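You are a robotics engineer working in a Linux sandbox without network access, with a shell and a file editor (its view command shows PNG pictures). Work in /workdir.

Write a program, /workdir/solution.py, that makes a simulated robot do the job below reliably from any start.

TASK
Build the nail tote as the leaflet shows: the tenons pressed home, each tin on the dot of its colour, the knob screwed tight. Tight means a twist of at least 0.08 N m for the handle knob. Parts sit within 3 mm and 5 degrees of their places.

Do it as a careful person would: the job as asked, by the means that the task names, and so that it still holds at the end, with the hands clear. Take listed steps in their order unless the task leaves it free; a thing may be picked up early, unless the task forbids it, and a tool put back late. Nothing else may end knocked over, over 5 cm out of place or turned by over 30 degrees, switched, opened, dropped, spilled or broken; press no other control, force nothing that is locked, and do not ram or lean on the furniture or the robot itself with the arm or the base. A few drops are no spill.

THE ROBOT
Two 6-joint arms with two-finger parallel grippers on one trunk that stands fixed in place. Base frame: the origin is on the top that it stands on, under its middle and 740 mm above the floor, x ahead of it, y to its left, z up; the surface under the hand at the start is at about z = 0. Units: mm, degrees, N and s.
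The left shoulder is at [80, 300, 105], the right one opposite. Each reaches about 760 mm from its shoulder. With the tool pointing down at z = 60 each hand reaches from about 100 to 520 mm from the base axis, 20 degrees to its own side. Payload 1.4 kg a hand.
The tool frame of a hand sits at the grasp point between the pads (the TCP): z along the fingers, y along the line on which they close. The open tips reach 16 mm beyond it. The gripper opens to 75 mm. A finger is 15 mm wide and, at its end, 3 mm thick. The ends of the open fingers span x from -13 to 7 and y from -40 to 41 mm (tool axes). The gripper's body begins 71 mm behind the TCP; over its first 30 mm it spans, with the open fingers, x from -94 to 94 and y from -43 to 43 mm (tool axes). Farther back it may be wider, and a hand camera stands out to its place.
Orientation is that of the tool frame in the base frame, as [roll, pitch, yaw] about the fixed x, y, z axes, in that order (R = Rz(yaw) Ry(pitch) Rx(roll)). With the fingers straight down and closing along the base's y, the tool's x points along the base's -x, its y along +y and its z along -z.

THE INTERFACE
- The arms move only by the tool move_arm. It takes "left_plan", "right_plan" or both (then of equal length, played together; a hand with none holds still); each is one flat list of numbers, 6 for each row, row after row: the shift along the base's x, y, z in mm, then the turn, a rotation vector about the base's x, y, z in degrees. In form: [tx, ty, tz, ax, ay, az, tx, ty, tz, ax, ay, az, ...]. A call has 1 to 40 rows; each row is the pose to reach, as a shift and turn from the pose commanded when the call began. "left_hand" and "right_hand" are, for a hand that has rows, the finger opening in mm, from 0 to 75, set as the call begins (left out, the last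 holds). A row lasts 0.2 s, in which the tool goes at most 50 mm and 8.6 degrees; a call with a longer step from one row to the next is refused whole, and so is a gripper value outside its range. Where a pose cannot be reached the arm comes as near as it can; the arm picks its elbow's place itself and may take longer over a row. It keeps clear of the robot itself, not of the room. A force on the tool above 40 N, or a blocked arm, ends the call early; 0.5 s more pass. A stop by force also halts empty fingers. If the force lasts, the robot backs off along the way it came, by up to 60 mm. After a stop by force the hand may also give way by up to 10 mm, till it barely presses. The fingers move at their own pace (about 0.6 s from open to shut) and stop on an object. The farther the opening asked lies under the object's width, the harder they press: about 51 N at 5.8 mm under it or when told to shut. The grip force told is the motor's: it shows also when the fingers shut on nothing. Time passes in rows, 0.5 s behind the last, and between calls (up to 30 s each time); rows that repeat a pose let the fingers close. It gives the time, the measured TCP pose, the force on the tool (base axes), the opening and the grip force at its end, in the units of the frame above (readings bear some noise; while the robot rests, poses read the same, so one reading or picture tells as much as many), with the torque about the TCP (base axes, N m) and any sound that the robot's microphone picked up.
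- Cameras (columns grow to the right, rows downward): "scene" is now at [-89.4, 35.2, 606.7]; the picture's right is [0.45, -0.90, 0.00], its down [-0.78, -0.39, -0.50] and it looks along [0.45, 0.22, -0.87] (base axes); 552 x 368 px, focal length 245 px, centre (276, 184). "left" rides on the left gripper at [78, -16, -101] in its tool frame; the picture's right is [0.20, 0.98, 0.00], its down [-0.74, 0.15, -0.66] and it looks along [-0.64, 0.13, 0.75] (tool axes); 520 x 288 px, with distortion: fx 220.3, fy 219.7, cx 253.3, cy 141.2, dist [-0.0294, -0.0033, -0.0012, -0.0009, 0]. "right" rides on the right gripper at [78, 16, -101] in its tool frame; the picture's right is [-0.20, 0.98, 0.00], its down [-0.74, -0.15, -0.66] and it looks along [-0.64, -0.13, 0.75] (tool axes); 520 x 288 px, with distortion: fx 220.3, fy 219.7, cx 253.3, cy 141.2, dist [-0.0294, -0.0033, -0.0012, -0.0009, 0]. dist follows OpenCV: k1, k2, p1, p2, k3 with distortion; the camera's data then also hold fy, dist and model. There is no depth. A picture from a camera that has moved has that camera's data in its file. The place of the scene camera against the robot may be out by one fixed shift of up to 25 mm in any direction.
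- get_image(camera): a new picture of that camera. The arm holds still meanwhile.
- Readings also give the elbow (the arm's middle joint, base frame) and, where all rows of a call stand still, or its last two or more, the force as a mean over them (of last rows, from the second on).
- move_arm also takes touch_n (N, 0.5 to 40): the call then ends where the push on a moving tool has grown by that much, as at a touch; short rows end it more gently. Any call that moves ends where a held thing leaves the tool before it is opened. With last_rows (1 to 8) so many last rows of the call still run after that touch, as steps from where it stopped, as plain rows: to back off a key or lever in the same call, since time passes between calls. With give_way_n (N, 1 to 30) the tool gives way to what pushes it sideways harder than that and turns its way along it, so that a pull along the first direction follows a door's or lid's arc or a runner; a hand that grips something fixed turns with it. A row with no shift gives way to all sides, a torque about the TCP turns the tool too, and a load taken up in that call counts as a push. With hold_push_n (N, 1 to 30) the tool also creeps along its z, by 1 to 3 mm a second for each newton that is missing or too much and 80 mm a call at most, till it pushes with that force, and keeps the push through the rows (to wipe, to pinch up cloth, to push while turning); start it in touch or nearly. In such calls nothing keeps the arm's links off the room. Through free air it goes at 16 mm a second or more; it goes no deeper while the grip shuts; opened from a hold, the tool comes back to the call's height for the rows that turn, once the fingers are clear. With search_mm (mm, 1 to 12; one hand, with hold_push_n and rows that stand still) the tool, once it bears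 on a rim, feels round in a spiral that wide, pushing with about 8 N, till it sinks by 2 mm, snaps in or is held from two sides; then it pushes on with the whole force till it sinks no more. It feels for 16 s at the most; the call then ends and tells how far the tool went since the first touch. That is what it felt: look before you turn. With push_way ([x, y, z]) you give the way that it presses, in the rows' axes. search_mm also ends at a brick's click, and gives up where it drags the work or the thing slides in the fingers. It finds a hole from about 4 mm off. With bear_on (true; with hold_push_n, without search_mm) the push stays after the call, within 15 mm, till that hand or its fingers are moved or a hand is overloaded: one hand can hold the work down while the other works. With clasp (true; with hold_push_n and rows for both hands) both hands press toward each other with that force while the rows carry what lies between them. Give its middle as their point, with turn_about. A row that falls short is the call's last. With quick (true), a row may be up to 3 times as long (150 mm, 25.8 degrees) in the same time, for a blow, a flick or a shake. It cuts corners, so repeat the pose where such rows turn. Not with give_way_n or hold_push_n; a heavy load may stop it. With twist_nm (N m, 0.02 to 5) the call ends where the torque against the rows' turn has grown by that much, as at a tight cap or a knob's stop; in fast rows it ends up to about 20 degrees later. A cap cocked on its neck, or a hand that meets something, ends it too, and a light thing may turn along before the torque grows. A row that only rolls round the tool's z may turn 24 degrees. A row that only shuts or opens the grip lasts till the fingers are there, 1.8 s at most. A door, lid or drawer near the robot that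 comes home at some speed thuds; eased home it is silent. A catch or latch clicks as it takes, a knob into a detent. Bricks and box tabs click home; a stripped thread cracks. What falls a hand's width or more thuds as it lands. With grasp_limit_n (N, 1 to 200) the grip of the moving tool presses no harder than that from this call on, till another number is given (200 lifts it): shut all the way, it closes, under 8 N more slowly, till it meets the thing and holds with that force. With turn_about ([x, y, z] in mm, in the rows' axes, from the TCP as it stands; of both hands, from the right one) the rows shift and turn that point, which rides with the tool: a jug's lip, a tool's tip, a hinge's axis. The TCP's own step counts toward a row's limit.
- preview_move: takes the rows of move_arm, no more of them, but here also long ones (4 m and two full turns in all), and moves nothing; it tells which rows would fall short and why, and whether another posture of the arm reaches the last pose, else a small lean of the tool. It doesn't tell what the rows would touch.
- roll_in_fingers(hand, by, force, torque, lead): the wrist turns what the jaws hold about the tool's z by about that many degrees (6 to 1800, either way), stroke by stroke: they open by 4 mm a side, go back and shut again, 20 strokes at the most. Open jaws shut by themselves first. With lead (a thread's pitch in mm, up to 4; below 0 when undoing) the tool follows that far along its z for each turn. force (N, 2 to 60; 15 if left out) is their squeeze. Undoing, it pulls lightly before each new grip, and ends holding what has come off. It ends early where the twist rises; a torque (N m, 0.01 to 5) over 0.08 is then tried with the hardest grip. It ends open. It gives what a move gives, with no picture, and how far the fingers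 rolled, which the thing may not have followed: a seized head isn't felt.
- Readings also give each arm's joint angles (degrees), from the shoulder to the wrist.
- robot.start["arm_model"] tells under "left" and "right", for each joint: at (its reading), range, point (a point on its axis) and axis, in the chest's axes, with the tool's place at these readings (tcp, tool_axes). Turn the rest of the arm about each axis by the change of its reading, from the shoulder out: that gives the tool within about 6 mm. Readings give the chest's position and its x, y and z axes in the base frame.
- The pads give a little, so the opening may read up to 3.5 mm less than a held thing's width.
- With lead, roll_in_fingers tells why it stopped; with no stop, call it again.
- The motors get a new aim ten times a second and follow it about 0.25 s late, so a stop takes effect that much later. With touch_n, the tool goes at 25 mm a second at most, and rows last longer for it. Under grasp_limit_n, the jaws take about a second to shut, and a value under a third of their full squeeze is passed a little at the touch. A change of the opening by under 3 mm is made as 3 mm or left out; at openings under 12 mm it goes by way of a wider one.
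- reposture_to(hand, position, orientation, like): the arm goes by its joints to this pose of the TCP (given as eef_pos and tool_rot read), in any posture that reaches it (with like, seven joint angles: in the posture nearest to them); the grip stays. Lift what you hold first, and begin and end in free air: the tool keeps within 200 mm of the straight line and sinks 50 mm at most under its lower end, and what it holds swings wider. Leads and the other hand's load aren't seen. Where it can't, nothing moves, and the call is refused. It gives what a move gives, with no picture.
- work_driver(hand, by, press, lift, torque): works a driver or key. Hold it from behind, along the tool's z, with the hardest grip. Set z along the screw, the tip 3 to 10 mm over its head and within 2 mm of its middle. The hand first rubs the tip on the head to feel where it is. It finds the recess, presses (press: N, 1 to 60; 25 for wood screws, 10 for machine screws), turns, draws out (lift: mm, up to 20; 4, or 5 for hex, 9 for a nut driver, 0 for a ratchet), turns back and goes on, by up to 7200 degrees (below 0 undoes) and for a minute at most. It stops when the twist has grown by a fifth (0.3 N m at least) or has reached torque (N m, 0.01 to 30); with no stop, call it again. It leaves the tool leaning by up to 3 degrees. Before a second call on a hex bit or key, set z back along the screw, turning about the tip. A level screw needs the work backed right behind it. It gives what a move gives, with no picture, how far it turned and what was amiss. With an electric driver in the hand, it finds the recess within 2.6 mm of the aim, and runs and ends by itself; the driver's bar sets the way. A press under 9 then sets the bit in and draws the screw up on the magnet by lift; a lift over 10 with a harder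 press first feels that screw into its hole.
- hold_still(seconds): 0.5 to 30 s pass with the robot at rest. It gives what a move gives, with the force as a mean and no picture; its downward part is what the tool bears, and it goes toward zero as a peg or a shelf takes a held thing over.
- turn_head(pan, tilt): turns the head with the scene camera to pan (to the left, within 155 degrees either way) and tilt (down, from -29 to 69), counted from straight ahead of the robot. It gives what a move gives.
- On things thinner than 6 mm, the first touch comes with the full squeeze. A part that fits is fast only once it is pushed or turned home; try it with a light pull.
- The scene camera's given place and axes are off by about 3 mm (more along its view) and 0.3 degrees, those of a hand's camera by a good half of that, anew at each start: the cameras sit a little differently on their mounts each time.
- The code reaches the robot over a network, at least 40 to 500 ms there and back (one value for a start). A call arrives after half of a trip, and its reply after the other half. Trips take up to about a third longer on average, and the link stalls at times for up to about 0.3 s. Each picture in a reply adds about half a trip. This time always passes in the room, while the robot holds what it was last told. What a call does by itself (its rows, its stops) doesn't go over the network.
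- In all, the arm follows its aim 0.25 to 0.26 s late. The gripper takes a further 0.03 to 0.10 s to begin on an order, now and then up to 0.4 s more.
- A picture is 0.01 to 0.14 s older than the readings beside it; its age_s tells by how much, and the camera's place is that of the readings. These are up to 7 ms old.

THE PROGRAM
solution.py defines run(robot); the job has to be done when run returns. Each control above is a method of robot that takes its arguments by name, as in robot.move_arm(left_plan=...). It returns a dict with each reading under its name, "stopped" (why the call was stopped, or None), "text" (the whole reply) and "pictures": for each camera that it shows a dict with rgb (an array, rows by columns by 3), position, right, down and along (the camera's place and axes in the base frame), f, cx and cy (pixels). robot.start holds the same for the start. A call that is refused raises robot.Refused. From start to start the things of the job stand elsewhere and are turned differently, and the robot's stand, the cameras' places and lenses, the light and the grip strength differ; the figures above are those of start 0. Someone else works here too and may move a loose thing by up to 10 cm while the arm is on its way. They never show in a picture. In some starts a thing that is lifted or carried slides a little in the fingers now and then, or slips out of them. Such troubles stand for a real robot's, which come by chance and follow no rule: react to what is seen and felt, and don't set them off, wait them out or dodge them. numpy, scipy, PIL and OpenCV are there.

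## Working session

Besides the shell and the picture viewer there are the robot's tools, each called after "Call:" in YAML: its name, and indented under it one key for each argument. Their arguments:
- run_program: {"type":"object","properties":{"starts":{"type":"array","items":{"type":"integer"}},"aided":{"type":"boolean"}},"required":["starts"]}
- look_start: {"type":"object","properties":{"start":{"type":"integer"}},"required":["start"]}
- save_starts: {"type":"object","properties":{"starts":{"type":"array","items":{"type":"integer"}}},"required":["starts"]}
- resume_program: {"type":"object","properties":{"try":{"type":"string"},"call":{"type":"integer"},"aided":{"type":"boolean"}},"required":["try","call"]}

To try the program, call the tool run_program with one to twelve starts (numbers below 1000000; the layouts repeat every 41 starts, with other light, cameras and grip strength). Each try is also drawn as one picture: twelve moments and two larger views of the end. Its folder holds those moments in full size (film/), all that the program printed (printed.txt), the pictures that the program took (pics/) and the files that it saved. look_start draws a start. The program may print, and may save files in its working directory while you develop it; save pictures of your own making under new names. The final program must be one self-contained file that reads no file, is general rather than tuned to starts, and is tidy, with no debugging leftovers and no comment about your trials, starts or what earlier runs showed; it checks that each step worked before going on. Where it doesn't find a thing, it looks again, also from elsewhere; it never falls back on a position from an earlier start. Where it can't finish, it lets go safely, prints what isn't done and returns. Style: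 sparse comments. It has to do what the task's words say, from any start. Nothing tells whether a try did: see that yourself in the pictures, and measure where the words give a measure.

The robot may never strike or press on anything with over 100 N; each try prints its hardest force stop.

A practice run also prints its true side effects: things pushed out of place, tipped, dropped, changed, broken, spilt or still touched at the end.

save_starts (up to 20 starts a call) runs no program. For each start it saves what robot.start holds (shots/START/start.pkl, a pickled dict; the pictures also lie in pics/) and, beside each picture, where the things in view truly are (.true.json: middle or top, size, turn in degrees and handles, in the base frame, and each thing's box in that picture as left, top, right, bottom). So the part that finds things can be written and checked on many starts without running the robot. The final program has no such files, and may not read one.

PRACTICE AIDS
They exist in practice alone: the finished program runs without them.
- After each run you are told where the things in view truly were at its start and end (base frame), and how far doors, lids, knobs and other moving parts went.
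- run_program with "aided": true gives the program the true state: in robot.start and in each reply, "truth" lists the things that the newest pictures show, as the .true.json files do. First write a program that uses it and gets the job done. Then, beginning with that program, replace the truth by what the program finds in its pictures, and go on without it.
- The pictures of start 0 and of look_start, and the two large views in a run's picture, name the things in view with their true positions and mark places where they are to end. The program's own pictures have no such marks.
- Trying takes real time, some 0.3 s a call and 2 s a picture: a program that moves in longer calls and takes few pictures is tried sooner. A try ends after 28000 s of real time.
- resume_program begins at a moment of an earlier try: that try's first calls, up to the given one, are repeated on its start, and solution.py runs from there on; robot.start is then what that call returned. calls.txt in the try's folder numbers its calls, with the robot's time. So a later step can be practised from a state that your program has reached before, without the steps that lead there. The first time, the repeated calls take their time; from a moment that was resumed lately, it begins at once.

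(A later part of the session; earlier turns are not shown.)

```bash
cd /workdir/dev; cat src/a_geom.py src/b_shapes.py
```

```text
"""Builds the nail tote: floor, cross dividers, ends, long divider, sides, tins, rod, knob.

Lengths are in mm, angles in degrees, poses are 4 x 4 matrices in the base frame.
"""
import itertools

import cv2
import numpy as np


# ---------------------------------------------------------------- geometry

def rotv(v):
    return cv2.Rodrigues(np.radians(np.asarray(v, float)))[0]


def vrot(R):
    v = np.array([R[2, 1] - R[1, 2], R[0, 2] - R[2, 0], R[1, 0] - R[0, 1]]) / 2
    s, c = np.linalg.norm(v), (np.trace(R) - 1) / 2
    if s < 1e-6:
        return np.degrees(v if c > 0 else cv2.Rodrigues(R)[0].ravel())
    return np.degrees(v * np.arctan2(s, c) / s)


def about(axis, angle):
    a, i, j = np.radians(angle), (axis + 1) % 3, (axis + 2) % 3
    R = np.zeros(np.shape(a) + (3, 3))
    R[..., axis, axis] = 1
    R[..., i, i] = R[..., j, j] = np.cos(a)
    R[..., j, i] = np.sin(a)
    R[..., i, j] = -R[..., j, i]
    return R


def Rx(a):
    return about(0, a)


def Ry(a):
    return about(1, a)


def Rz(a):
    return about(2, a)


def pose(R=np.eye(3), p=(0, 0, 0)):
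    T = np.zeros(R.shape[:-2] + (4, 4))
    T[..., :3, :3], T[..., :3, 3], T[..., 3, 3] = R, p, 1
    return T


def shift(x, y, z):
    return pose(p=(x, y, z))


def inv(T):
    return pose(T[:3, :3].T, -T[:3, :3].T @ T[:3, 3])


def nudge(v):
    return pose(rotv(v[3:]), v[:3])


def offset(T):
    return np.r_[T[:3, 3], vrot(T[:3, :3])]


def apply(T, P):
    return np.asarray(P, float) @ T[:3, :3].T + T[:3, 3]


def norm(v):
    return np.linalg.norm(v, axis=-1)


def unit(v):
    return v / np.maximum(norm(v), 1e-9)[..., None]


def wrap(a, period=360):
    return (a + period / 2) % period - period / 2


def heading(v):
    return np.degrees(np.arctan2(v[1], v[0]))


def blend(A, B, t):
    turn = rotv(t * vrot(B[:3, :3] @ A[:3, :3].T))
    return pose(turn @ A[:3, :3], A[:3, 3] + t * (B[:3, 3] - A[:3, 3]))


def down(yaw=0.0, tilt=0.0):
    """Fingers down, the camera looking toward yaw; tilt swings the fingers that way."""
    return Rz(yaw) @ Ry(-tilt) @ np.diag([-1.0, 1.0, -1.0])


# ---------------------------------------------------------------- arm kinematics

SIGN, OTHER = {"left": 1, "right": -1}, {"left": "right", "right": "left"}
UPPER_ARM, FOREARM, FOREARM_BEND, WRIST = 264.0, 252.2, 13.78, 74.0
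HAND = np.array([44.0, 0.0, 165.7])
LIMITS = np.array([[-148, 173], [-88, 118], [24, 175], [-88, 88], [2, 178], [-118, 118]], float)


def arm_base(side):
    return np.array([60.0, 300.0 * SIGN[side], 105.0])


def links(side, q):
    """The tool's pose, and the places of shoulder, elbow and both wrist joints."""
    s, q = SIGN[side], np.moveaxis(q, -1, 0)
    A = Rz(-s * q[0])
    shoulder = arm_base(side) + A[..., 0] * 20
    elbow = shoulder + (A @ Ry(q[1]))[..., 2] * UPPER_ARM
    wrist = elbow + (A @ Ry(q[1] + q[2] - FOREARM_BEND))[..., 2] * FOREARM
    B = A @ Ry(q[1] + q[2] + q[3])
    knuckle = wrist + B[..., 2] * WRIST
    R = B @ Rx(-s * (q[4] - 90)) @ Rz(-s * q[5])
    return pose(R, knuckle + R @ HAND), (shoulder, elbow, wrist, knuckle)


def fk(side, q):
    return links(side, q)[0]


def ik(side, T):
    """Joint angles for a tool pose; the elbow comes out straight where the pose is too far."""
    s, R = SIGN[side], T[:3, :3]
    w = T[:3, 3] - R @ HAND - arm_base(side)
    swing = heading(w)
    A = Rz(swing)
    w, z = w @ A, R[:, 2] @ A
    pitch = (np.degrees(np.arctan2(z[0], z[2])) + 60) % 360 - 60
    bend = np.degrees(np.arcsin(np.clip(-z[1], -1, 1)))
    u = w - [20, 0, 0] - Ry(pitch)[:, 2] * WRIST
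    e = np.arccos(np.clip((u @ u - UPPER_ARM ** 2 - FOREARM ** 2) / (2 * UPPER_ARM * FOREARM), -1, 1))
    q1 = np.degrees(np.arctan2(u[0], u[2]) - np.arctan2(FOREARM * np.sin(e), UPPER_ARM + FOREARM * np.cos(e)))
    q2 = np.degrees(e) + FOREARM_BEND
    roll = heading(((A @ Ry(pitch) @ Rx(bend)).T @ R)[:, 0])
    return np.array([-s * swing, q1, q2, pitch - q1 - q2, 90 - s * bend, -s * roll])


def slack(q):
    """Degrees left to the nearest joint limit; a nearly straight elbow counts for less."""
    return np.minimum((q - LIMITS[:, 0]) * [1, 1, 0.4, 1, 1, 1], LIMITS[:, 1] - q).min(-1)


def jacobian(side, q):
    """Shift (mm) and turn (degrees) of the TCP, in base axes, for each degree of each joint."""
    T, (shoulder, elbow, wrist, knuckle) = links(side, q)
    s = SIGN[side]
    B = Rz(-s * q[0]) @ Ry(q[1] + q[2] + q[3])
    axes = np.array([[0, 0, -s], B[:, 1], B[:, 1], B[:, 1], -s * B[:, 0], -s * T[:3, 2]])
    points = np.array([arm_base(side), shoulder, elbow, wrist, knuckle, knuckle])
    return np.vstack([np.radians(np.cross(axes, T[:3, 3] - points)).T, axes.T])


def sag(side, q):
    """How far the links bend under their own weight, joint by joint."""
    T, (shoulder, elbow, wrist, knuckle) = links(side, q)
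    B = Rz(-SIGN[side] * q[0]) @ Ry(q[1] + q[2] + q[3])
    at = np.array([(shoulder + elbow) / 2, (elbow + wrist) / 2, (wrist + knuckle) / 2, knuckle + 60 * T[:3, 2]])
    weight = np.array([13.0, 10.0, 4.4, 10.0])
    joints = zip((shoulder, elbow, wrist, knuckle), (B[:, 1],) * 3 + (-SIGN[side] * B[:, 0],))
    torque = [weight[k:] @ (at[k:] - p) @ [a[1], -a[0], 0] / 1000 for k, (p, a) in enumerate(joints)]
    return np.r_[0, np.array([0.04, 0.05, 0.14, 0.12]) * torque, 0]


# ---------------------------------------------------------------- the parts

class Prism:
    """A flat outline drawn out from low to high along the z of frame, with points along its edges."""

    def __init__(self, outline, low, high, frame=np.eye(4), holes=(), marks=()):
        self.frame, self.low, self.high = frame, low, high
        outline = np.array(outline, float)
        self.corner = outline.min(0) - 20
        mask = np.zeros(np.ceil((outline.max(0) + 20 - self.corner) * 2).astype(int)[::-1], np.uint8)
        for k, loop in enumerate([outline, *holes]):
            cv2.fillPoly(mask, [np.round((np.array(loop) - self.corner) * 32).astype(np.int32)], int(k == 0), shift=4)
        self.field = (cv2.distanceTransform(1 - mask, cv2.DIST_L2, 5) - cv2.distanceTransform(mask, cv2.DIST_L2, 5)) / 2
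        self.centre = apply(frame, [*(outline.min(0) + outline.max(0)) / 2, (low + high) / 2])
        self.radius = norm(np.r_[np.ptp(outline, axis=0), high - low]) / 2
        rows = []
        for loop in [outline, *[np.array(h, float)[::-1] for h in holes]]:
            rows += self.edge_points(loop)
        up = np.array([0.0, 0.0, 1.0])
        for loop in marks:
            for a, b in zip(loop, np.roll(loop, -1, 0)):
                rows += self.along(np.r_[a, high], np.r_[b, high], up, up, np.zeros(3), np.zeros(3), 2)
        rows = np.array(rows)
        self.points = apply(frame, rows[:, :3])
        self.way, self.n1, self.n2, self.w1, self.w2 = (rows[:, k:k + 3] @ frame[:3, :3].T for k in range(3, 18, 3))
        self.kind, self.step = rows[:, 18], rows[:, 19]
        box = np.array([[*outline.min(0), low], [*outline.max(0), high]])
        self.corners = apply(frame, list(itertools.product(*box.T)))
        grid = apply(frame, list(itertools.product(*(np.linspace(a, b, int((b - a) / 18) + 2) for a, b in box.T))))
        self.bulk = np.r_[grid[self.distance(grid) < 1], self.points[::len(self.points) // 40 + 1]]

    @staticmethod
    def along(a, b, n1, n2, w1, w2, kind):
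        length = norm(b - a)
        n = max(1, int(round(length / 2.5)))
        inset = min(0.8, length / 4) / length
        return [np.r_[a + (b - a) * (inset + (1 - 2 * inset) * (k + 0.5) / n), unit(b - a), n1, n2, w1, w2, kind,
                      length / n] for k in range(n)]

    def edge_points(self, loop):
        """Kind 0 shows only as a silhouette, 1 is a crease, 2 a flat mark; w1, w2 span the faces at the edge."""
        rows, up, depth = [], np.array([0.0, 0.0, 1.0]), self.high - self.low
        loop = np.c_[loop, np.zeros(len(loop))]
        for a, b, c in zip(loop, np.roll(loop, -1, 0), np.roll(loop, -2, 0)):
            n1, n2 = np.cross(unit(b - a), up), np.cross(unit(c - b), up)
            for z, s in ((self.low, -1), (self.high, 1)):
                rows += self.along(a + z * up, b + z * up, n1, s * up, -s * depth * up, -15 * n1, 1)
            rows += self.along(b + self.low * up, b + self.high * up, n1, n2, a - b, c - b, int(n1 @ n2 < 0.8))
        return rows

    def distance(self, P):
        P = apply(inv(self.frame), P)
        cell = (P[..., :2] - self.corner) * 2
        inside = np.clip(cell, 0, np.array(self.field.shape[::-1]) - 1)
        index = np.round(inside).astype(int)
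        flat = self.field[index[..., 1], index[..., 0]]
        flat = np.where(flat > 0, np.hypot(flat, 0) + norm(cell - inside) / 2 * 0.8, flat)
        tall = np.maximum(self.low - P[..., 2], P[..., 2] - self.high)
        return np.where((flat > 0) & (tall > 0), np.hypot(flat, tall), np.maximum(flat, tall))

    def hides(self, eye, P):
        """Which of the points the prism hides from the eye."""
        out = np.zeros(len(P), bool)
        ray = unit(P - eye)
        near = np.flatnonzero(norm(np.cross(ray, self.centre - eye)) < self.radius)
        if len(near):
            o, d = apply(inv(self.frame), eye), ray[near] @ self.frame[:3, :3]
            box = np.array([[*(self.corner + 19), self.low],
                            [*(self.corner - 19 + np.array(self.field.shape[::-1]) / 2), self.high]])
            t = (box[:, None] - o) / np.where(abs(d) < 1e-9, 1e-9, d)
            t0, t1 = t.min(0).max(1), np.minimum(t.max(0).min(1), norm(P[near] - eye) - 1)
            near, t0, t1 = near[t0 < t1], t0[t0 < t1], t1[t0 < t1]
            t = t0[:, None] + (t1 - t0)[:, None] * np.linspace(0.03, 0.97, 14)
            out[near] = (self.distance(eye + ray[near][:, None] * t[..., None]) < -0.6).any(1)
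        return out


def circle(r, x=0.0, y=0.0, n=40):
    a = np.arange(n) * 2 * np.pi / n
    return np.c_[x + r * np.cos(a), y + r * np.sin(a)]


def rectangle(w, h, x=0.0, y=0.0):
    return np.array([[-w, -h], [w, -h], [w, h], [-w, h]]) / 2 + [x, y]


def block(length, width, low, high):
    return Prism(rectangle(length, width), low, high)


def panel(half, thickness, holes=()):
    """An upright board, x along it and z up, from the right half of its outline."""
    outline = list(half) + [(-x, z) for x, z in half[::-1]]
    return [Prism(outline, -thickness / 2, thickness / 2, pose(Rx(90)), holes)]


def notch(x, width, mouth, way=1):
    a, b = x - way * width / 2, x + way * width / 2
    return [(a, mouth), (a, 20), (b, 20), (b, mouth)]


def spindle(radius, start, stop):
    return Prism(circle(radius), start, stop, pose(Ry(90)))


# The tote's own frame lies in the middle of the floor's top face, with x toward the knob.
FLOOR_TOP, CROSS_X, END_X, SIDE_Y, ROD_Z = 14.0, 31.0, 96.0, 58.0, 130.0
TIN_RADIUS, TIN_HEIGHT = 20.0, 58.0
DOTS = {"white": (-62.5, 29), "black": (0, 29), "orange": (62.5, 29),
        "red": (-62.5, -29), "yellow": (0, -29), "blue": (62.5, -29)}
FOOT = [(30, -12), (30, 0), (72, 0), (72, 40)] + notch(SIDE_Y, 8.8, 40, -1)
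SHAPES = {
    "floor": [Prism(rectangle(235.5, 149.5), -FLOOR_TOP, 0,
                    marks=[circle(11, *at, n=24) for at in DOTS.values()]
                    + [rectangle(w, 60, s * x) for x, w in ((CROSS_X, 8), (END_X, 12)) for s in (-1, 1)])],
    "cross": panel(FOOT + [(4.3, 40), (4.3, 20)], 8),
    "end": panel(FOOT + [(46, 40), (23, 120), (20, 144), (9, 154)], 12, [circle(8.5, 0, ROD_Z, 24)]),
    "long": panel(notch(CROSS_X, 8.8, 0) + [(89, 0), (89, 40)], 8),
    "side": panel(notch(CROSS_X, 8.8, 0) + notch(END_X, 12.8, 0) + [(115, 0), (115, 40)], 8),
    "rod": [spindle(13, -113, -105), spindle(8, -105, 101), spindle(3, 101, 113)],
    "tin": [Prism(circle(TIN_RADIUS), 0, TIN_HEIGHT)],
    "knob": [Prism(circle(14), 0, 12), Prism(circle(10.5), 12, 20)],
}



# The racks and the leaflet stand together, in a frame at the middle of the long divider's rack.
RACKED = {"long": pose(Rz(-90), [0, 0, 4]), "side 1": pose(Rz(-90), [40, 0, 4]), "side 2": pose(Rz(-90), [80, 0, 4]),
          "cross 1": shift(-125, 207, 16), "cross 2": shift(-125, 249, 16), "end 1": shift(-125, 291, 16),
          "end 2": shift(-125, 333, 16), "rod": pose(Rz(-90), [24, 250, 22])}
FIXTURES = [("rails", block(122, 160, 0, 20), shift(40, 0, 0)), ("rails", block(100, 170, 0, 20), shift(-125, 270, 0)),
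            ("cradle", block(36, 150, 0, 13), shift(24, 250, 0)),
            ("other kit", block(40, 230, 0, 30), shift(10, -450, 0)),
            ("other kit", block(260, 300, 0, 50), shift(-10, -660, 0))]
FIXTURES += [("board", block(40, width, 0, 320), pose(Ry(22), [134, y, -8]))
             for y, width in ((15, 430), (-565, 440), (600, 440))]
```

```bash
cd /workdir/dev; cat src/c_vision.py src/d_world.py
```

```text
# ---------------------------------------------------------------- pictures

class View:
    """One picture, with its lens and the camera's pose as it was read."""

    def __init__(self, camera, picture):
        self.camera, self.rgb = camera, np.ascontiguousarray(picture["rgb"])
        self.height, self.width = self.rgb.shape[:2]
        u, _, v = np.linalg.svd(np.array([picture[k] for k in ("right", "down", "along")], float).T)
        self.read = pose(u @ v, picture["position"])
        self.focal = np.array([picture["f"], picture.get("fy", picture["f"])], float)
        self.centre = np.array([picture["cx"], picture["cy"]]) - 0.5
        self.lens = np.array(picture.get("dist", np.zeros(5)), float)
        self.image = self.rgb.astype(np.float32)
        self.image *= np.clip(150 / max(np.percentile(self.image.max(2), 60), 1), 0.8, 2.5)
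        self.free = np.zeros((self.height, self.width), np.uint8)
        self.free[3:-3, 3:-3] = 1
        self.slopes = {}

    def pixel(self, P):
        xy = P[..., :2] / np.maximum(P[..., 2:], 1.0)
        x, y = xy[..., 0], xy[..., 1]
        k1, k2, p1, p2 = self.lens[:4]
        r = np.minimum(x * x + y * y, 2.6)
        gain = 1 + r * (k1 + r * k2)
        bent = [x * gain + 2 * p1 * x * y + p2 * (r + 2 * x * x), y * gain + 2 * p2 * x * y + p1 * (r + 2 * y * y)]
        return np.stack(bent, -1) * self.focal + self.centre

    def ray(self, uv):
        uv = np.asarray(uv, float)
        P = np.concatenate([(uv - self.centre) / self.focal, np.ones(uv.shape[:-1] + (1,))], -1)
        for _ in range(5):
            P[..., :2] += (uv - self.pixel(P)) / self.focal
        return P

    @staticmethod
    def sample(image, uv):
        grid = uv.reshape(len(uv), -1, 2).astype(np.float32)
        out = cv2.remap(image, grid[..., 0], grid[..., 1], cv2.INTER_LINEAR, borderMode=cv2.BORDER_CONSTANT)
        return out.reshape(uv.shape[:-1] + image.shape[2:])

    def mask(self, P):
        """Leaves out what lies behind the hull of these points, given in the camera's axes."""
        if P[:, 2].max() > 15:
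            uv = self.pixel(np.maximum(P, [-np.inf, -np.inf, 15]))
            hull = cv2.convexHull(np.round(np.clip(uv, -3000, 3000)).astype(np.int32))
            cv2.fillConvexPoly(self.free, hull, 0)
            cv2.polylines(self.free, [hull], True, 0, 7)

    def edges(self, uv, normal, reach):
        """Places and strengths of the colour steps along each normal."""
        s = np.arange(-reach - 1, reach + 1.01, 0.5)
        line = uv[:, None] + normal[:, None] * s[:, None]
        across = normal[:, None, ::-1] * [-1, 1]
        profile = sum(self.sample(self.image, line + k * across) for k in (-1, 0, 1)) / 3
        step = norm(profile[:, 2:] - profile[:, :-2])
        a, b, c = step[:, :-2], step[:, 1:-1], step[:, 2:]
        peak = (b > a) & (b >= c) & (b > 7)
        place = s[2:-2] + peak * 0.25 * (a - c) / np.minimum(a - 2 * b + c, -1e-6)
        return place, peak * np.minimum(b / 35, 1)

    def edginess(self, uv, normal, blur):
        """From 0 to 1: how plainly an edge with this normal runs near each pixel."""
        if blur not in self.slopes:
            smooth = cv2.GaussianBlur(self.image, (0, 0), 0.7)
            gx, gy = (cv2.Sobel(smooth, cv2.CV_32F, k, 1 - k) / 8 for k in (1, 0))
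            xx, xy, yy = (gx * gx).sum(2), (gx * gy).sum(2), (gy * gy).sum(2)
            field = np.dstack([xx - yy, 2 * xy]) / (xx + yy + 150)[..., None] * self.free[..., None]
            self.slopes[blur] = cv2.GaussianBlur(field, (0, 0), blur)
        f = self.sample(self.slopes[blur], uv)
        nx, ny = normal[..., 0], normal[..., 1]
        return f[..., 0] * (nx * nx - ny * ny) + f[..., 1] * 2 * nx * ny


def gripper_hulls(opening):
    """Corner points of both fingers and of the gripper's body, in the tool frame."""
    finger = np.array([[6, 0, 16], [-7, 0, 16], [6, 3, 16], [-7, 3, 16], [7, 0, -66], [7, 26, -66], [7, 21, -44],
                       [-45, 0, -30], [-60, 0, -66], [-60, 20, -66]]) + [0, opening / 2, 0]
    body = [[x, y, z] for x in (-94, 8) for y in (-50, 50) for z in (-62, -85)]
    return [finger, finger * [1, -1, 1], np.array(body, float)]


class FingerOutline:
    """The silhouette of a hand's fingers in its own camera, at the tool's pose T."""

    LINES = [([6.3, 3.1, 13], [6.2, 6.15, -4], 7), ([6.45, 9.05, -16], [6.5, 18.2, -38], 10),
             ([-9.6, -0.25, 10], [-36.5, 1.3, -20], 14), ([5.5, 0.5, 16.1], [5.5, 2.5, 16.1], 2)]

    def __init__(self, opening, T):
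        rows = []
        for (a, b, n), s in itertools.product(self.LINES, (1, -1)):
            a, b = ((np.array(p) + [0, opening / 2, 0]) * [1, s, 1] for p in (a, b))
            rows += [np.r_[a + (b - a) * t, a + (b - a) * (t + 0.01)] for t in (np.arange(n) + 1) / (n + 1)]
        rows = np.array(rows)
        self.points, self.ahead, self.weight = apply(T, rows[:, :3]), apply(T, rows[:, 3:]), np.ones(len(rows))


class Outline:
    """The edge points of a shape that a camera can see, in the camera's axes."""

    def __init__(self, view, shape, T, blockers):
        eye, rows = inv(T)[:3, 3], []
        for prism in shape:
            look = eye - prism.points
            front1, front2 = (look * prism.n1).sum(1) > 0, (look * prism.n2).sum(1) > 0
            i = np.flatnonzero((front1 != front2) | (front1 & front2 & (prism.kind > 0)))
            P = apply(T, prism.points[i])
            uv = view.pixel(P)
            ahead = P + prism.way[i] @ T[:3, :3].T * 0.2
            along = view.pixel(ahead) - uv
            normal = unit(along)[:, ::-1] * [-1, 1]
            spans = [abs(((view.pixel(P + w[i] @ T[:3, :3].T) - uv) * normal).sum(1)) for w in (prism.w1, prism.w2)]
            crease = front1[i] & front2[i] & (prism.kind[i] == 1)
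            weight = np.minimum(norm(along) * 5 * prism.step[i] / 3, 1) * np.where(crease, 0.6, 1)
            keep = (P[:, 2] > 25) & ~(crease & (np.minimum(*spans) < 2.5)) & (weight > 0.05)
            keep &= (uv > 0).all(1) & (uv < [view.width, view.height]).all(1)
            rows.append(np.c_[P, ahead, weight][keep])
        rows = np.concatenate(rows)
        if len(rows):
            rows = rows[view.sample(view.free, view.pixel(rows[:, :3])) > 0]
        for prism, frame in blockers:
            if len(rows):
                back = inv(frame)
                rows = rows[~prism.hides(back[:3, 3], apply(back, rows[:, :3]))]
        self.points, self.ahead, self.weight = rows[:, :3], rows[:, 3:6], rows[:, 6]


# ---------------------------------------------------------------- what is known

class World:
    """A Kalman filter over the poses of all things and the errors of arms and cameras.

    Each node has six unknowns. A thing's pose is kept in the frame of its parent: the table (None),
    the floor of the tote, or the hand that holds it.
    """

    PLAY = np.array([0.2, 0.05, 0.0, 0.04, 0.13, 0.15])
    WOBBLE = np.array([0.15, 0.12, 0.12, 0.15, 0.2, 0.2])

    def __init__(self):
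        self.index, self.P = {}, np.zeros((0, 0))
        self.value, self.parent, self.kind = {}, {}, {}
        self.joints, self.opening, self.mount = {}, {}, {}
        self.put("scene", np.eye(4), [11, 11, 11, 0.4, 0.4, 0.4])
        for side in SIGN:
            self.put(side + " base", np.eye(4), [10, 6, 3, 0.9, 0.9, 0.5])
            self.put(side + " camera", np.eye(4), [1.3, 1.3, 2.3, 0.15, 0.15, 0.15])
            self.put(side + " zero", np.zeros(6), [0.8, 0.8, 1.2, 2.2, 1.8, 1.8])
            self.put(side + " wobble", np.zeros(6), self.WOBBLE)

    def put(self, name, value, sigma, parent=None, kind=None):
        if name not in self.index:
            self.index[name] = slice(len(self.P), len(self.P) + 6)
            self.P = np.pad(self.P, (0, 6))
        i = self.index[name]
        self.P[i], self.P[:, i] = 0, 0
        self.value[name], self.parent[name] = value, parent
        self.doubt(name, sigma)
        if kind:
            self.kind[name] = kind

    def doubt(self, name, sigma):
        i = self.index[name]
        self.P[i, i] += np.diag(np.square(sigma)) + 1e-6 * np.eye(6)

    def doubt_in_hand(self, name, sigma):
        """Adds doubt along and about the axes of the tool that holds the thing."""
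        i, T = self.index[name], self.value[name]
        A = np.array([offset(inv(T) @ nudge(0.01 * e) @ T) / 0.01 for e in np.eye(6)]).T * sigma
        self.P[i, i] += A @ A.T

    def hang(self, name, parent, sigma, T=None):
        T = self.where(name) if T is None else T
        self.put(name, inv(self.where(parent)) @ T, sigma, parent)

    def solids(self):
        things = [(name, prism, self.where(name)) for name, kind in self.kind.items() for prism in SHAPES[kind]]
        return things + [(name, prism, self.where("racks") @ T) for name, prism, T in FIXTURES if "racks" in self.index]

    def load(self, side):
        return next((name for name in self.kind if self.parent[name] == side), None)

    def arm_moved(self, side, q, lag, opening):
        """New joint readings: the part of the error that belongs to one posture fades."""
        joints = q + sag(side, q) - self.PLAY * np.tanh(3 * lag)
        if side in self.joints:
            moved = abs(joints - self.joints[side])
            keep = np.exp(-np.minimum(moved, 0.5) / 2 - moved.max() / 25)
            i = self.index[side + " wobble"]
            self.P[i] *= keep[:, None]
            self.P[:, i] *= keep
            self.doubt(side + " wobble", self.WOBBLE * np.sqrt(1 - keep ** 2))
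            self.value[side + " wobble"] = self.value[side + " wobble"] * keep
        self.joints[side], self.opening[side] = joints, opening

    def base(self, side):
        at = shift(*arm_base(side))
        return at @ self.value[side + " base"] @ inv(at)

    def where(self, name):
        if name is None:
            return np.eye(4)
        if name in SIGN:
            return self.base(name) @ fk(name, self.joints[name] + self.value[name + " zero"]
                                        + self.value[name + " wobble"])
        return self.where(self.parent[name]) @ self.value[name]

    def eye(self, view):
        if view.camera == "scene":
            return view.read @ self.value["scene"]
        return self.where(view.camera) @ self.mount[view.camera] @ self.value[view.camera + " camera"]

    def chain(self, name):
        if name in SIGN:
            return [name + " base", name + " zero", name + " wobble"]
        return [name] + self.chain(self.parent[name]) if name else []

    def correct(self, name, d):
        v = self.value[name]
        self.value[name] = v + d if v.ndim == 1 else v @ nudge(d)

    def slope(self, nodes, function):
        """How a pose, given by function, shifts and turns for each unknown."""
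        A, back = np.zeros((6, len(self.P))), inv(function())
        for name in set(nodes):
            kept = self.value[name]
            for k in range(6):
                self.correct(name, np.eye(6)[k] * 0.01)
                A[:, self.index[name].start + k] = offset(function() @ back) / 0.01
                self.value[name] = kept
        return A

    def spread(self, name, frame):
        """The standard errors of a thing's pose against another, along its own axes."""
        A = self.slope(self.chain(name) + self.chain(frame), lambda: inv(self.where(name)) @ self.where(frame))
        return np.sqrt(np.diag(A @ self.P @ A.T))

    def outlines(self, view, names):
        back = inv(self.eye(view))
        blockers = [(prism, back @ T) for _, prism, T in self.solids()]
        return {name: Outline(view, SHAPES[self.kind[name]], back @ self.where(name), blockers) for name in names}

    def observe(self, view, names, surprises=()):
        """Fits the edges of these things to the picture. Returns, for each, the share that matched.

        A surprise is a thing that may have moved more than the filter expects; it has to earn its place.
        """
        seen = {k: o for k, o in self.outlines(view, names).items() if o.weight.sum() > 6}
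        if not seen:
            return {}
        calm, fits = self.P, [EdgeFit(self, view, seen)]
        for name in surprises:
            moved = [k for k in seen if name in self.chain(k)]
            if moved:
                self.P = calm.copy()
                self.unsettle(name, 5.0)
                fits.append(EdgeFit(self, view, seen))
                fits[-1].score -= 5 + 0.04 * sum(seen[k].weight.sum() for k in moved)
        self.P = calm
        return self.accept(max(fits, key=lambda fit: fit.score), 0.3)

    def unsettle(self, name, size):
        """A held thing may slide between the pads, any other on the table."""
        if self.parent[name] in SIGN:
            self.doubt_in_hand(name, size * np.array([1, 0.03, 1, 0.08, 0.8, 0.08]))
        else:
            self.doubt(name, size * np.array([1, 1, 0, 0, 0, 0.5]))

    def observe_fingers(self, view):
        """Finds how a hand's camera sits on its mount. The view must not be masked yet."""
        side = view.camera
        fingers = FingerOutline(self.opening[side], inv(self.eye(view)) @ self.where(side))
        return self.accept(EdgeFit(self, view, {side: fingers}), 0.4)

    def accept(self, fit, least):
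        if fit.cover < least:
            return {}
        for name, i in self.index.items():
            self.correct(name, fit.root[i] @ fit.z)
        P = fit.P - fit.root @ (np.eye(len(fit.z)) - np.linalg.inv(fit.H)) @ fit.root.T
        self.P = (P + P.T) / 2
        return fit.shares


class EdgeFit:
    """Moves the outlines of some things onto the edges of one picture, as far as the filter allows."""

    def __init__(self, world, view, seen):
        self.view, self.P = view, world.P
        own = ["scene"] if view.camera == "scene" else world.chain(view.camera) + [view.camera + " camera"]
        A = np.vstack([world.slope(own + world.chain(k), lambda k=k: inv(world.eye(view)) @ world.where(k))
                       for k in seen])
        variance, axes = np.linalg.eigh(A @ world.P @ A.T)
        use = variance > 1e-7
        self.root = world.P @ A.T @ axes[:, use] / np.sqrt(variance[use])
        self.moves = (A @ self.root).reshape(len(seen), 6, -1)
        self.owner = np.concatenate([np.full(len(o.weight), k) for k, o in enumerate(seen.values())])
        self.points, self.ahead, self.weight = (np.concatenate([getattr(o, field) for o in seen.values()])
                                                for field in ("points", "ahead", "weight"))
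        starts, reach = self.guesses()
        self.score, self.z, match, self.H = max((self.descend(z, reach) for z in starts), key=lambda r: r[0])
        self.cover = np.average(match, weights=self.weight)
        self.shares = {name: np.average(match[self.owner == k], weights=self.weight[self.owner == k])
                       for k, name in enumerate(seen)}

    def project(self, z):
        """Pixels, edge normals and the pixels' slopes against z."""
        P, Q = self.points.copy(), self.ahead.copy()
        for k, move in enumerate(self.moves):
            i, T = self.owner == k, nudge(move @ z)
            P[i], Q[i] = apply(T, P[i]), apply(T, Q[i])
        uv = self.view.pixel(P)
        normal = unit(self.view.pixel(Q) - uv)[:, ::-1] * [-1, 1]
        D = np.stack([self.view.pixel(P + 0.1 * e) - uv for e in np.eye(3)], -1) / 0.1
        D = np.concatenate([D, np.radians(np.cross(P[:, None], D))], -1)
        return uv, normal, D @ self.moves[self.owner]

    def guesses(self):
        """Starting points: a grid along the least certain directions, best matches first."""
        uv, normal, D = self.project(np.zeros(self.root.shape[1]))
        J = (D * normal[..., None]).sum(1)
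        variance, axes = np.linalg.eigh(J.T @ (J * self.weight[:, None]) / self.weight.sum())
        size = np.sqrt(np.maximum(variance[::-1], 0))
        wide = min(int((size > 1.2).sum()), 3)
        out = [np.zeros(len(size))]
        if wide:
            step = max(1.5, np.prod(6 * size[:wide] / 3500 ** (1 / wide)) ** (1 / wide))
            ticks = [np.arange(-np.ceil(3 * s / step), np.ceil(3 * s / step) + 1) * step / s for s in size[:wide]]
            grid = np.array(list(itertools.product(*ticks)))
            grid = grid[norm(grid) < 3.8]
            Z = grid @ axes[:, ::-1][:, :wide].T
            i = np.unique(np.searchsorted(np.cumsum(self.weight), np.linspace(0, self.weight.sum() - 0.01, 300)))
            rest = norm(size[wide:])
            blur = float(np.clip(round(max(step / 1.5, rest)), 1, 4))
            score = self.view.edginess(uv[i] + np.einsum("nak,gk->gna", D[i], Z), normal[i], blur).mean(1)
            score -= 0.002 * norm(grid) ** 2
            for _ in range(4):
                k = score.argmax()
                out.append(Z[k])
                score[norm((grid - grid[k]) * size[:wide]) < 2.2 * step] = -9
            return out, float(np.clip(2 * max(step, rest) + 1, 3, 10))
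        return out, float(np.clip(3 * norm(size), 2, 5))

    def descend(self, z, reach):
        for reach in [r for r in (reach, reach / 1.6, reach / 2.5) if r > 1.7] + [1.5, 1.2]:
            uv, normal, D = self.project(z)
            J = (D * normal[..., None]).sum(1)
            place, strength = self.view.edges(uv, normal, np.ceil(reach) + 1)
            strength *= self.view.sample(self.view.free, uv)[:, None]
            start, rows = z, np.arange(len(uv))
            for _ in range(3):
                miss = place - (J @ (z - start))[:, None]
                match = strength / (1 + (miss / (0.6 * reach)) ** 2) ** 2
                k = match.argmax(1)
                w = match[rows, k] * self.weight * 2.5 / max(1.0, reach / 1.5) ** 2
                H = J.T @ (J * w[:, None]) + np.eye(len(z))
                z = z + np.linalg.solve(H, J.T @ (w * miss[rows, k]) - z)
        return match[rows, k] @ self.weight - 0.4 * z @ z, z, match[rows, k], H
```

```bash
cd /workdir/dev; cat src/e_room.py src/f_rig.py
```

```text
# ---------------------------------------------------------------- keeping clear

def hand_balls(side, opening):
    """Balls (x, y, z, radius) that fill a hand, in its tool frame."""
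    balls = []
    for z in (14.5, 9, 2, -6, -15, -26, -39, -53):
        r = np.interp(-z, [-16, 4, 16, 38, 60], [3, 6, 9, 18, 26]) / 2
        back = np.interp(-z, [-14, 20, 62], [-9, -37, -90])
        for x in np.linspace(back + r, 6.5 - r, 4):
            balls += [[x, s * (opening / 2 + r), z, r] for s in (-1, 1)]
    wide = max(43, opening / 2 + 14) - 8
    balls += [[x, y * wide, z, 8] for x in np.linspace(-86, 0, 5) for y in (-1, -0.5, 0, 0.5, 1) for z in (-71, -93)]
    balls += [[-44, 0, z, 31] for z in (-115, -140)]
    lens = np.array([80, -16 * SIGN[side], -104])
    balls += [[*((1 - t) * np.array([-15, 0, -116]) + t * lens - [0, 0, 6 * t]), 7] for t in np.linspace(0, 0.85, 7)]
    return np.array(balls + [[*lens, 20]], float)


class Room:
    """The free space around one arm and what it holds, with everything else as it stands now."""

    MAST = np.array([[0, 0, 20, 62], [0, 0, 70, 58], [-5, 0, 140, 45], [-20, 0, 210, 40], [-35, 0, 280, 40],
                     [-50, 0, 350, 40], [-65, 0, 420, 40], [-80, 0, 500, 60], [-90, 0, 600, 90]], float)
    FAR, CRUISE = 40.0, 72.0

    def __init__(self, world, side, opening=None, without=(), loaded=True):
        self.side, self.base = side, world.base(side)
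        self.hand = hand_balls(side, world.opening[side] if opening is None else opening)
        load = world.load(side)
        if load and loaded:
            bulk = np.concatenate([prism.bulk for prism in SHAPES[world.kind[load]]])
            self.hand = np.r_[self.hand, np.c_[apply(world.value[load], bulk), np.zeros(len(bulk))]]
        self.solids = []
        for name, prism, T in world.solids():
            if name != load and name not in without:
                corners = apply(T, prism.corners)
                self.solids.append((prism, inv(T), corners.min(0) - self.FAR, corners.max(0) + self.FAR))
        self.robot = np.r_[self.MAST, [[*arm_base(s)[:2], z, 45] for s in SIGN for z in (20, 70, 120)]]
        if OTHER[side] not in without:
            self.robot = np.r_[self.robot, self.arm_balls(world, OTHER[side]) + [0, 0, 0, 36]]

    @classmethod
    def arm_balls(cls, world, side):
        hand = hand_balls(side, world.opening[side])
        q = ik(side, inv(world.base(side)) @ world.where(side))
        return np.column_stack(cls.balls(side, world.base(side), np.r_[hand[hand[:, 3] > 10], hand[::3]], q))

    @staticmethod
    def balls(side, base, hand, q):
        T, (shoulder, elbow, wrist, knuckle) = links(side, q)
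        limbs = [elbow + (shoulder - elbow) * t for t in (0, 0.25, 0.5)]
        limbs += [wrist + (elbow - wrist) * t for t in (0, 0.2, 0.4, 0.6, 0.8)] + [knuckle]
        points = np.concatenate([hand[:, :3] @ np.swapaxes(T[..., :3, :3], -1, -2) + T[..., None, :3, 3],
                                 np.stack(limbs, -2)], -2)
        return apply(base, points), np.r_[hand[:, 3], [45, 40, 40, 45, 36, 36, 36, 40, 50]]

    def gaps(self, q):
        """For each set of true joint angles: the least gap to any thing, and to the table."""
        points, radii = self.balls(self.side, self.base, self.hand, q)
        P, r = points.reshape(-1, 3), np.broadcast_to(radii, points.shape[:-1]).ravel()
        gap = np.full(len(P), self.FAR)
        x, y, z = np.ascontiguousarray(P.T)
        for prism, back, low, high in self.solids:
            i = np.flatnonzero(z - r < high[2])
            i = i[(x[i] + r[i] > low[0]) & (x[i] - r[i] < high[0])]
            i = i[(y[i] + r[i] > low[1]) & (y[i] - r[i] < high[1])]
            if len(i):
                gap[i] = np.minimum(gap[i], prism.distance(apply(back, P[i])) - r[i])
        few = np.flatnonzero((np.arange(len(radii)) % 3 == 0) | (radii > 10))
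        A, B = points[..., few, :], self.robot[:, :3]
        apart = np.sqrt(np.maximum((A * A).sum(-1)[..., None] + (B * B).sum(1) - 2 * A @ B.T, 0))
        apart = (apart - self.robot[:, 3] - radii[few, None]).min((-1, -2))
        return np.minimum(gap.reshape(points.shape[:-1]).min(-1), apart), (points[..., 2] - radii).min(-1)

    def spare(self, P):
        """How far these points are from all things."""
        gaps = [prism.distance(apply(back, P)) for prism, back, _, _ in self.solids]
        return np.min(gaps + [norm(P - ball[:3]) - ball[3] for ball in self.robot], 0)

    def joints(self, T):
        return ik(self.side, inv(self.base) @ T)

    def ease(self, poses):
        """How well the arm takes these tool poses: the least of its gaps in mm and its slack in like measure."""
        Q = np.array([self.joints(T) for T in poses])
        ease = 3 * slack(Q) - 3
        if ease.min() < 0:
            return ease.min()
        gap, height = self.gaps(Q)
        return min(ease.min(), gap.min(), 4 * height.min())

    def route(self, start, goal, margin=22.0):
        """A smooth path between two postures, bent away from whatever is near, and the gap it has to spare."""
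        t = np.linspace(0, 1, 26)[:, None]
        t = t * t * (3 - 2 * t) * 0.4 + t * 0.6
        bends = np.c_[3 * t * (1 - t) ** 2, 3 * t * t * (1 - t)]
        straight, (end_gaps, end_heights) = start + (goal - start) * t, self.gaps(np.array([start, goal]))
        room = min(2.0, slack(start), slack(goal))

        def judge(pulls):
            Q = straight + bends @ pulls
            tools = fk(self.side, Q)[..., :3, 3]
            away = np.stack([norm(tools - tools[:, :1]), norm(tools - tools[:, -1:])], -1)
            gap, height = self.gaps(Q)
            short = np.maximum(np.minimum((end_gaps + 0.2 * away).min(-1), margin) - gap,
                               (np.minimum((end_heights + 0.4 * away).min(-1), self.CRUISE) - height) / 2)
            short = np.maximum(short, 0) + 5 * np.maximum(room - slack(Q), 0)
            length = norm(np.diff(tools, axis=1)).sum(1) + 2 * norm(np.diff(Q, axis=1)).sum(1)
            return length + 12 * short.sum(1) + 60 * short.max(1), short.max(1), np.minimum(gap, height).min(1)

        random = np.random.default_rng(0)
        best = np.zeros((2, 6))
        cost, short, gap = (v[0] for v in judge(best[None]))
        for k in range(50):
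            if short < 1 + k / 6:
                break
            size = np.array([22, 25, 22, 28, 18, 25]) * random.choice([0.15, 0.4, 1.0], (20, 1, 1))
            pulls = best * (k > 2) + size * (random.normal(size=(20, 2, 6)) + random.normal(size=(20, 1, 6)))
            results = judge(pulls)
            i = results[0].argmin()
            if results[0][i] < cost:
                best, (cost, short, gap) = pulls[i], (v[i] for v in results)
        return straight + bends @ best, gap - min(*end_gaps, *end_heights, 10)


# ---------------------------------------------------------------- moving the arms

class Trouble(Exception):
    """A step did not work."""


class Blocked(Trouble):
    """An arm finds no free way."""


class Arm:
    """One arm's readings and its command. The joints stick: each trails its command by about BAND."""

    BAND = np.array([0.5, 1.25, 1.15, 0.9, 0.8, 0.85])
    STIFFNESS = np.array([80, 80, 80, 10, 10, 10]) * 1000 * np.radians(1) ** 2

    def __init__(self, side):
        self.side, self.command = side, None
        self.band, self.bias = self.BAND.copy(), np.zeros(6)

    def read(self, reply):
        roll, pitch, yaw = reply[self.side + "_tool_rot"]
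        self.pose = pose(Rz(yaw) @ Ry(pitch) @ Rx(roll), reply[self.side + "_eef_pos"])
        self.q = ik(self.side, self.pose)
        self.opening = float(reply[self.side + "_gripper_width"])
        self.force = np.array(reply[self.side + "_ft_force"], float)
        if self.command is None:
            self.command = self.pose

    @property
    def aim(self):
        return ik(self.side, self.command)

    def lead(self, path):
        """Joint commands that draw the joints along this path in spite of their friction."""
        at, aim, out = self.q.copy(), self.aim, []
        for q in path:
            moves = abs(q - at) > 0.1
            aim = np.where(moves, q + self.bias + self.band * np.sign(q - at), aim)
            at = np.where(moves, q, at)
            out.append(aim)
        return out

    def learn(self, way):
        """Adapts to the lag of the joints that have just been moving the given way."""
        miss = np.clip(self.aim - self.q - self.bias - self.band * way, -1, 1) * abs(way)
        self.bias += 0.15 * miss
        self.band = np.clip(self.band + 0.1 * miss * way, 0.5 * self.BAND, 1.6 * self.BAND)


class Rig:
    """The robot as the job uses it: poses are true ones, as far as the filter knows them."""

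    def __init__(self, robot):
        self.robot, self.world = robot, World()
        self.arms = {side: Arm(side) for side in SIGN}
        self.take(robot.start)

    def take(self, reply):
        self.reply = reply
        for side, arm in self.arms.items():
            arm.read(reply)
            self.world.arm_moved(side, arm.q, arm.aim - arm.q - arm.bias, arm.opening)
        return reply

    def view(self, camera, picture=None, masked=True):
        view = View(camera, picture or self.robot.get_image(camera=camera)["pictures"][camera])
        if camera in SIGN and camera not in self.world.mount:
            self.world.mount[camera] = inv(self.arms[camera].pose) @ view.read
        if masked:
            back = inv(self.world.eye(view))
            for side in SIGN:
                for hull in gripper_hulls(self.arms[side].opening):
                    view.mask(apply(back @ self.world.where(side), hull))
                if side != camera:
                    for ball in Room.arm_balls(self.world, side):
                        if ball[3] > 10:
                            view.mask(apply(back, ball[:3]) + np.c_[circle(ball[3], n=10), np.zeros(10)])
        return view

    def send(self, side, aims, opening=None, **options):
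        """Plays joint commands as rows, 40 to a call. Returns the last reply."""
        arm, poses = self.arms[side], []
        last = arm.command
        for q in aims:
            T = fk(side, np.clip(q, LIMITS[:, 0] + 0.7, LIMITS[:, 1] - 0.7))
            step = offset(inv(last) @ T)
            n = int(max(norm(step[:3]) / 46, norm(step[3:]) / 8)) + 1
            poses += [blend(last, T, (k + 1) / n) for k in range(n)]
            last = T
        for first in range(0, len(poses), 40):
            chunk, start = poses[first:first + 40], arm.command
            rows = [np.r_[T[:3, 3] - start[:3, 3], vrot(T[:3, :3] @ start[:3, :3].T)] for T in chunk]
            call = {side + "_plan": [float(v) for v in np.ravel(rows)], **options}
            if opening is not None:
                call[side + "_hand"] = float(opening)
            reply = self.robot.move_arm(**call)
            arm.command = None if reply["stopped"] else chunk[-1]
            self.take(reply)
            if "out of reach" in reply["text"]:
                self.anchor(side)
                raise Blocked(f"the {side} arm fell short")
            if reply["stopped"]:
                raise Trouble(reply["stopped"])
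        return self.reply

    def anchor(self, side):
        """Sets the arm's command afresh where it stands in free air."""
        arm = self.arms[side]
        reply = self.robot.reposture_to(hand=side, position=list(self.reply[side + "_eef_pos"]),
                                        orientation=list(self.reply[side + "_tool_rot"]),
                                        like=list(self.reply[side + "_joint angles"]))
        arm.command = arm.pose
        self.take(reply)

    def reading_for(self, side, T):
        arm, world = self.arms[side], self.world
        back = inv(world.base(side))
        q = arm.q + ik(side, back @ T) - ik(side, back @ world.where(side))
        return q - sag(side, q) + sag(side, arm.q)

    def follow(self, side, path, opening=None, **options):
        arm = self.arms[side]
        before = ([arm.q] + list(path))[max(0, len(path) - 3)]
        reply = self.send(side, arm.lead(path), opening, **options)
        arm.learn(np.sign(path[-1] - before) * (abs(path[-1] - before) > 0.5))
        return reply

    @staticmethod
    def easing(rows):
        """Shares of the way, row by row, for a move that starts and ends gently."""
        n = int(np.ceil(rows)) + (2 if rows > 1 else 0)
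        speed = np.minimum(np.minimum(np.arange(n) + 1, n - np.arange(n) - 0.5) / 2.2, 1)
        return np.cumsum(speed) / speed.sum()

    def line(self, side, T, pace=25.0, opening=None, **options):
        """Takes the tool to pose T; the hand, or what it holds, goes straight."""
        load = self.world.load(side)
        held = self.world.value[load] if load else np.eye(4)
        start = self.world.where(side)
        step = offset(inv(start) @ T)
        shares = self.easing(max(norm(step[:3]) / pace, norm(step[3:]) / (pace / 5), 0.1))
        path = [self.reading_for(side, blend(start @ held, T @ held, t) @ inv(held)) for t in shares]
        return self.follow(side, path, opening, **options)

    def go(self, side, T, opening=None, without=(), pace=36.0):
        """Takes the tool to pose T, round whatever is in the way."""
        width = max(opening or 0, self.arms[side].opening)
        room, alone = Room(self.world, side, width, without), Room(self.world, side, width, (OTHER[side], *without))
        start, goal = room.joints(self.world.where(side)), room.joints(T)
        if slack(goal) < 0 or room.gaps(goal[None])[0] < min(alone.gaps(goal[None])[0], 12):
            raise Blocked(f"the {side} arm cannot stand there")
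        path, spare = room.route(start, goal)
        if spare < -5:
            raise Blocked(f"the {side} arm finds no way")
        tools = fk(side, path)
        steps = np.array([offset(inv(a) @ b) for a, b in zip(tools, tools[1:])])
        rows = np.r_[0, np.cumsum(np.maximum(norm(steps[:, :3]), 5.5 * norm(steps[:, 3:])) / pace + 1e-4)]
        timed = np.array([np.interp(self.easing(rows[-1]) * rows[-1], rows, q) for q in path.T]).T
        self.follow(side, [self.reading_for(side, room.base @ fk(side, q)) for q in timed], opening)

    def lever(self, side, point):
        """The Jacobian for a point that rides with the tool."""
        arm = self.arms[side]
        J = jacobian(side, arm.q)
        J[:3] += np.radians(np.cross(J[3:].T, arm.pose[:3, :3] @ point)).T
        return J

    def press(self, side, force, point=(0, 0, 0), rows=4):
        """Builds up a force at a point of the tool, by letting each joint's command run ahead."""
        arm = self.arms[side]
        lag = self.lever(side, point)[:3].T @ force / Arm.STIFFNESS
        goal = arm.q + arm.bias + lag + arm.band * np.tanh(lag)
        return self.send(side, [arm.aim + (goal - arm.aim) * min(1, (k + 1) / rows) for k in range(rows + 1)])

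    def guide(self, side, poses, forces, point):
        """Takes the tool through poses, row by row, while a point of it pushes with the given forces."""
        J = self.lever(side, point)[:3]
        aims = self.arms[side].lead([self.reading_for(side, T) for T in poses])
        return self.send(side, [aim + J.T @ force / Arm.STIFFNESS for aim, force in zip(aims, forces)])

    def relax(self, side):
        arm = self.arms[side]
        self.send(side, [arm.aim + (arm.q + arm.bias - arm.aim) * t for t in (0.5, 1)])

    def miss(self, side, T, point=(0, 0, 0)):
        """How far a point of the tool, and the tool's turn, are from where they would be at pose T."""
        now = self.world.where(side)
        return np.r_[apply(T, point) - apply(now, point), vrot(T[:3, :3] @ now[:3, :3].T)]

    def settle(self, side, T, within=0.7, point=(0, 0, 0), weights=(1, 1, 0.4, 1, 1, 1), tries=5):
        """Closes the last millimetre, with as few joints as will do."""
        arm, weights = self.arms[side], np.array(weights, float)
        for _ in range(tries):
            miss = self.miss(side, T, point) * weights
            if norm(miss) < within:
                return True
            J = self.lever(side, point) * weights[:, None]
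            best = (np.inf, None)
            for free in itertools.product((False, True), repeat=6):
                free = np.array(free)
                step = np.zeros(6)
                step[free] = np.linalg.lstsq(J[:, free], miss, rcond=None)[0]
                cost = norm(J @ step - miss) ** 2 + (0.13 * norm(J.T[free])) @ (0.13 * norm(J.T[free]))
                best = min(best, (cost, step), key=lambda b: b[0])
            step, lag = best[1], arm.aim - arm.q - arm.bias
            way = np.sign(step)
            ahead = np.maximum(lag * way, arm.band) + abs(step) + World.PLAY * (1 - np.tanh(3 * lag * way))
            self.send(side, [np.where(step == 0, arm.aim, arm.q + arm.bias + way * ahead)] * 2)
        return norm(self.miss(side, T, point) * weights) < within

    def grip(self, side, opening, **options):
        self.send(side, [self.arms[side].aim] * 4, opening, **options)
        return self.arms[side].opening
```

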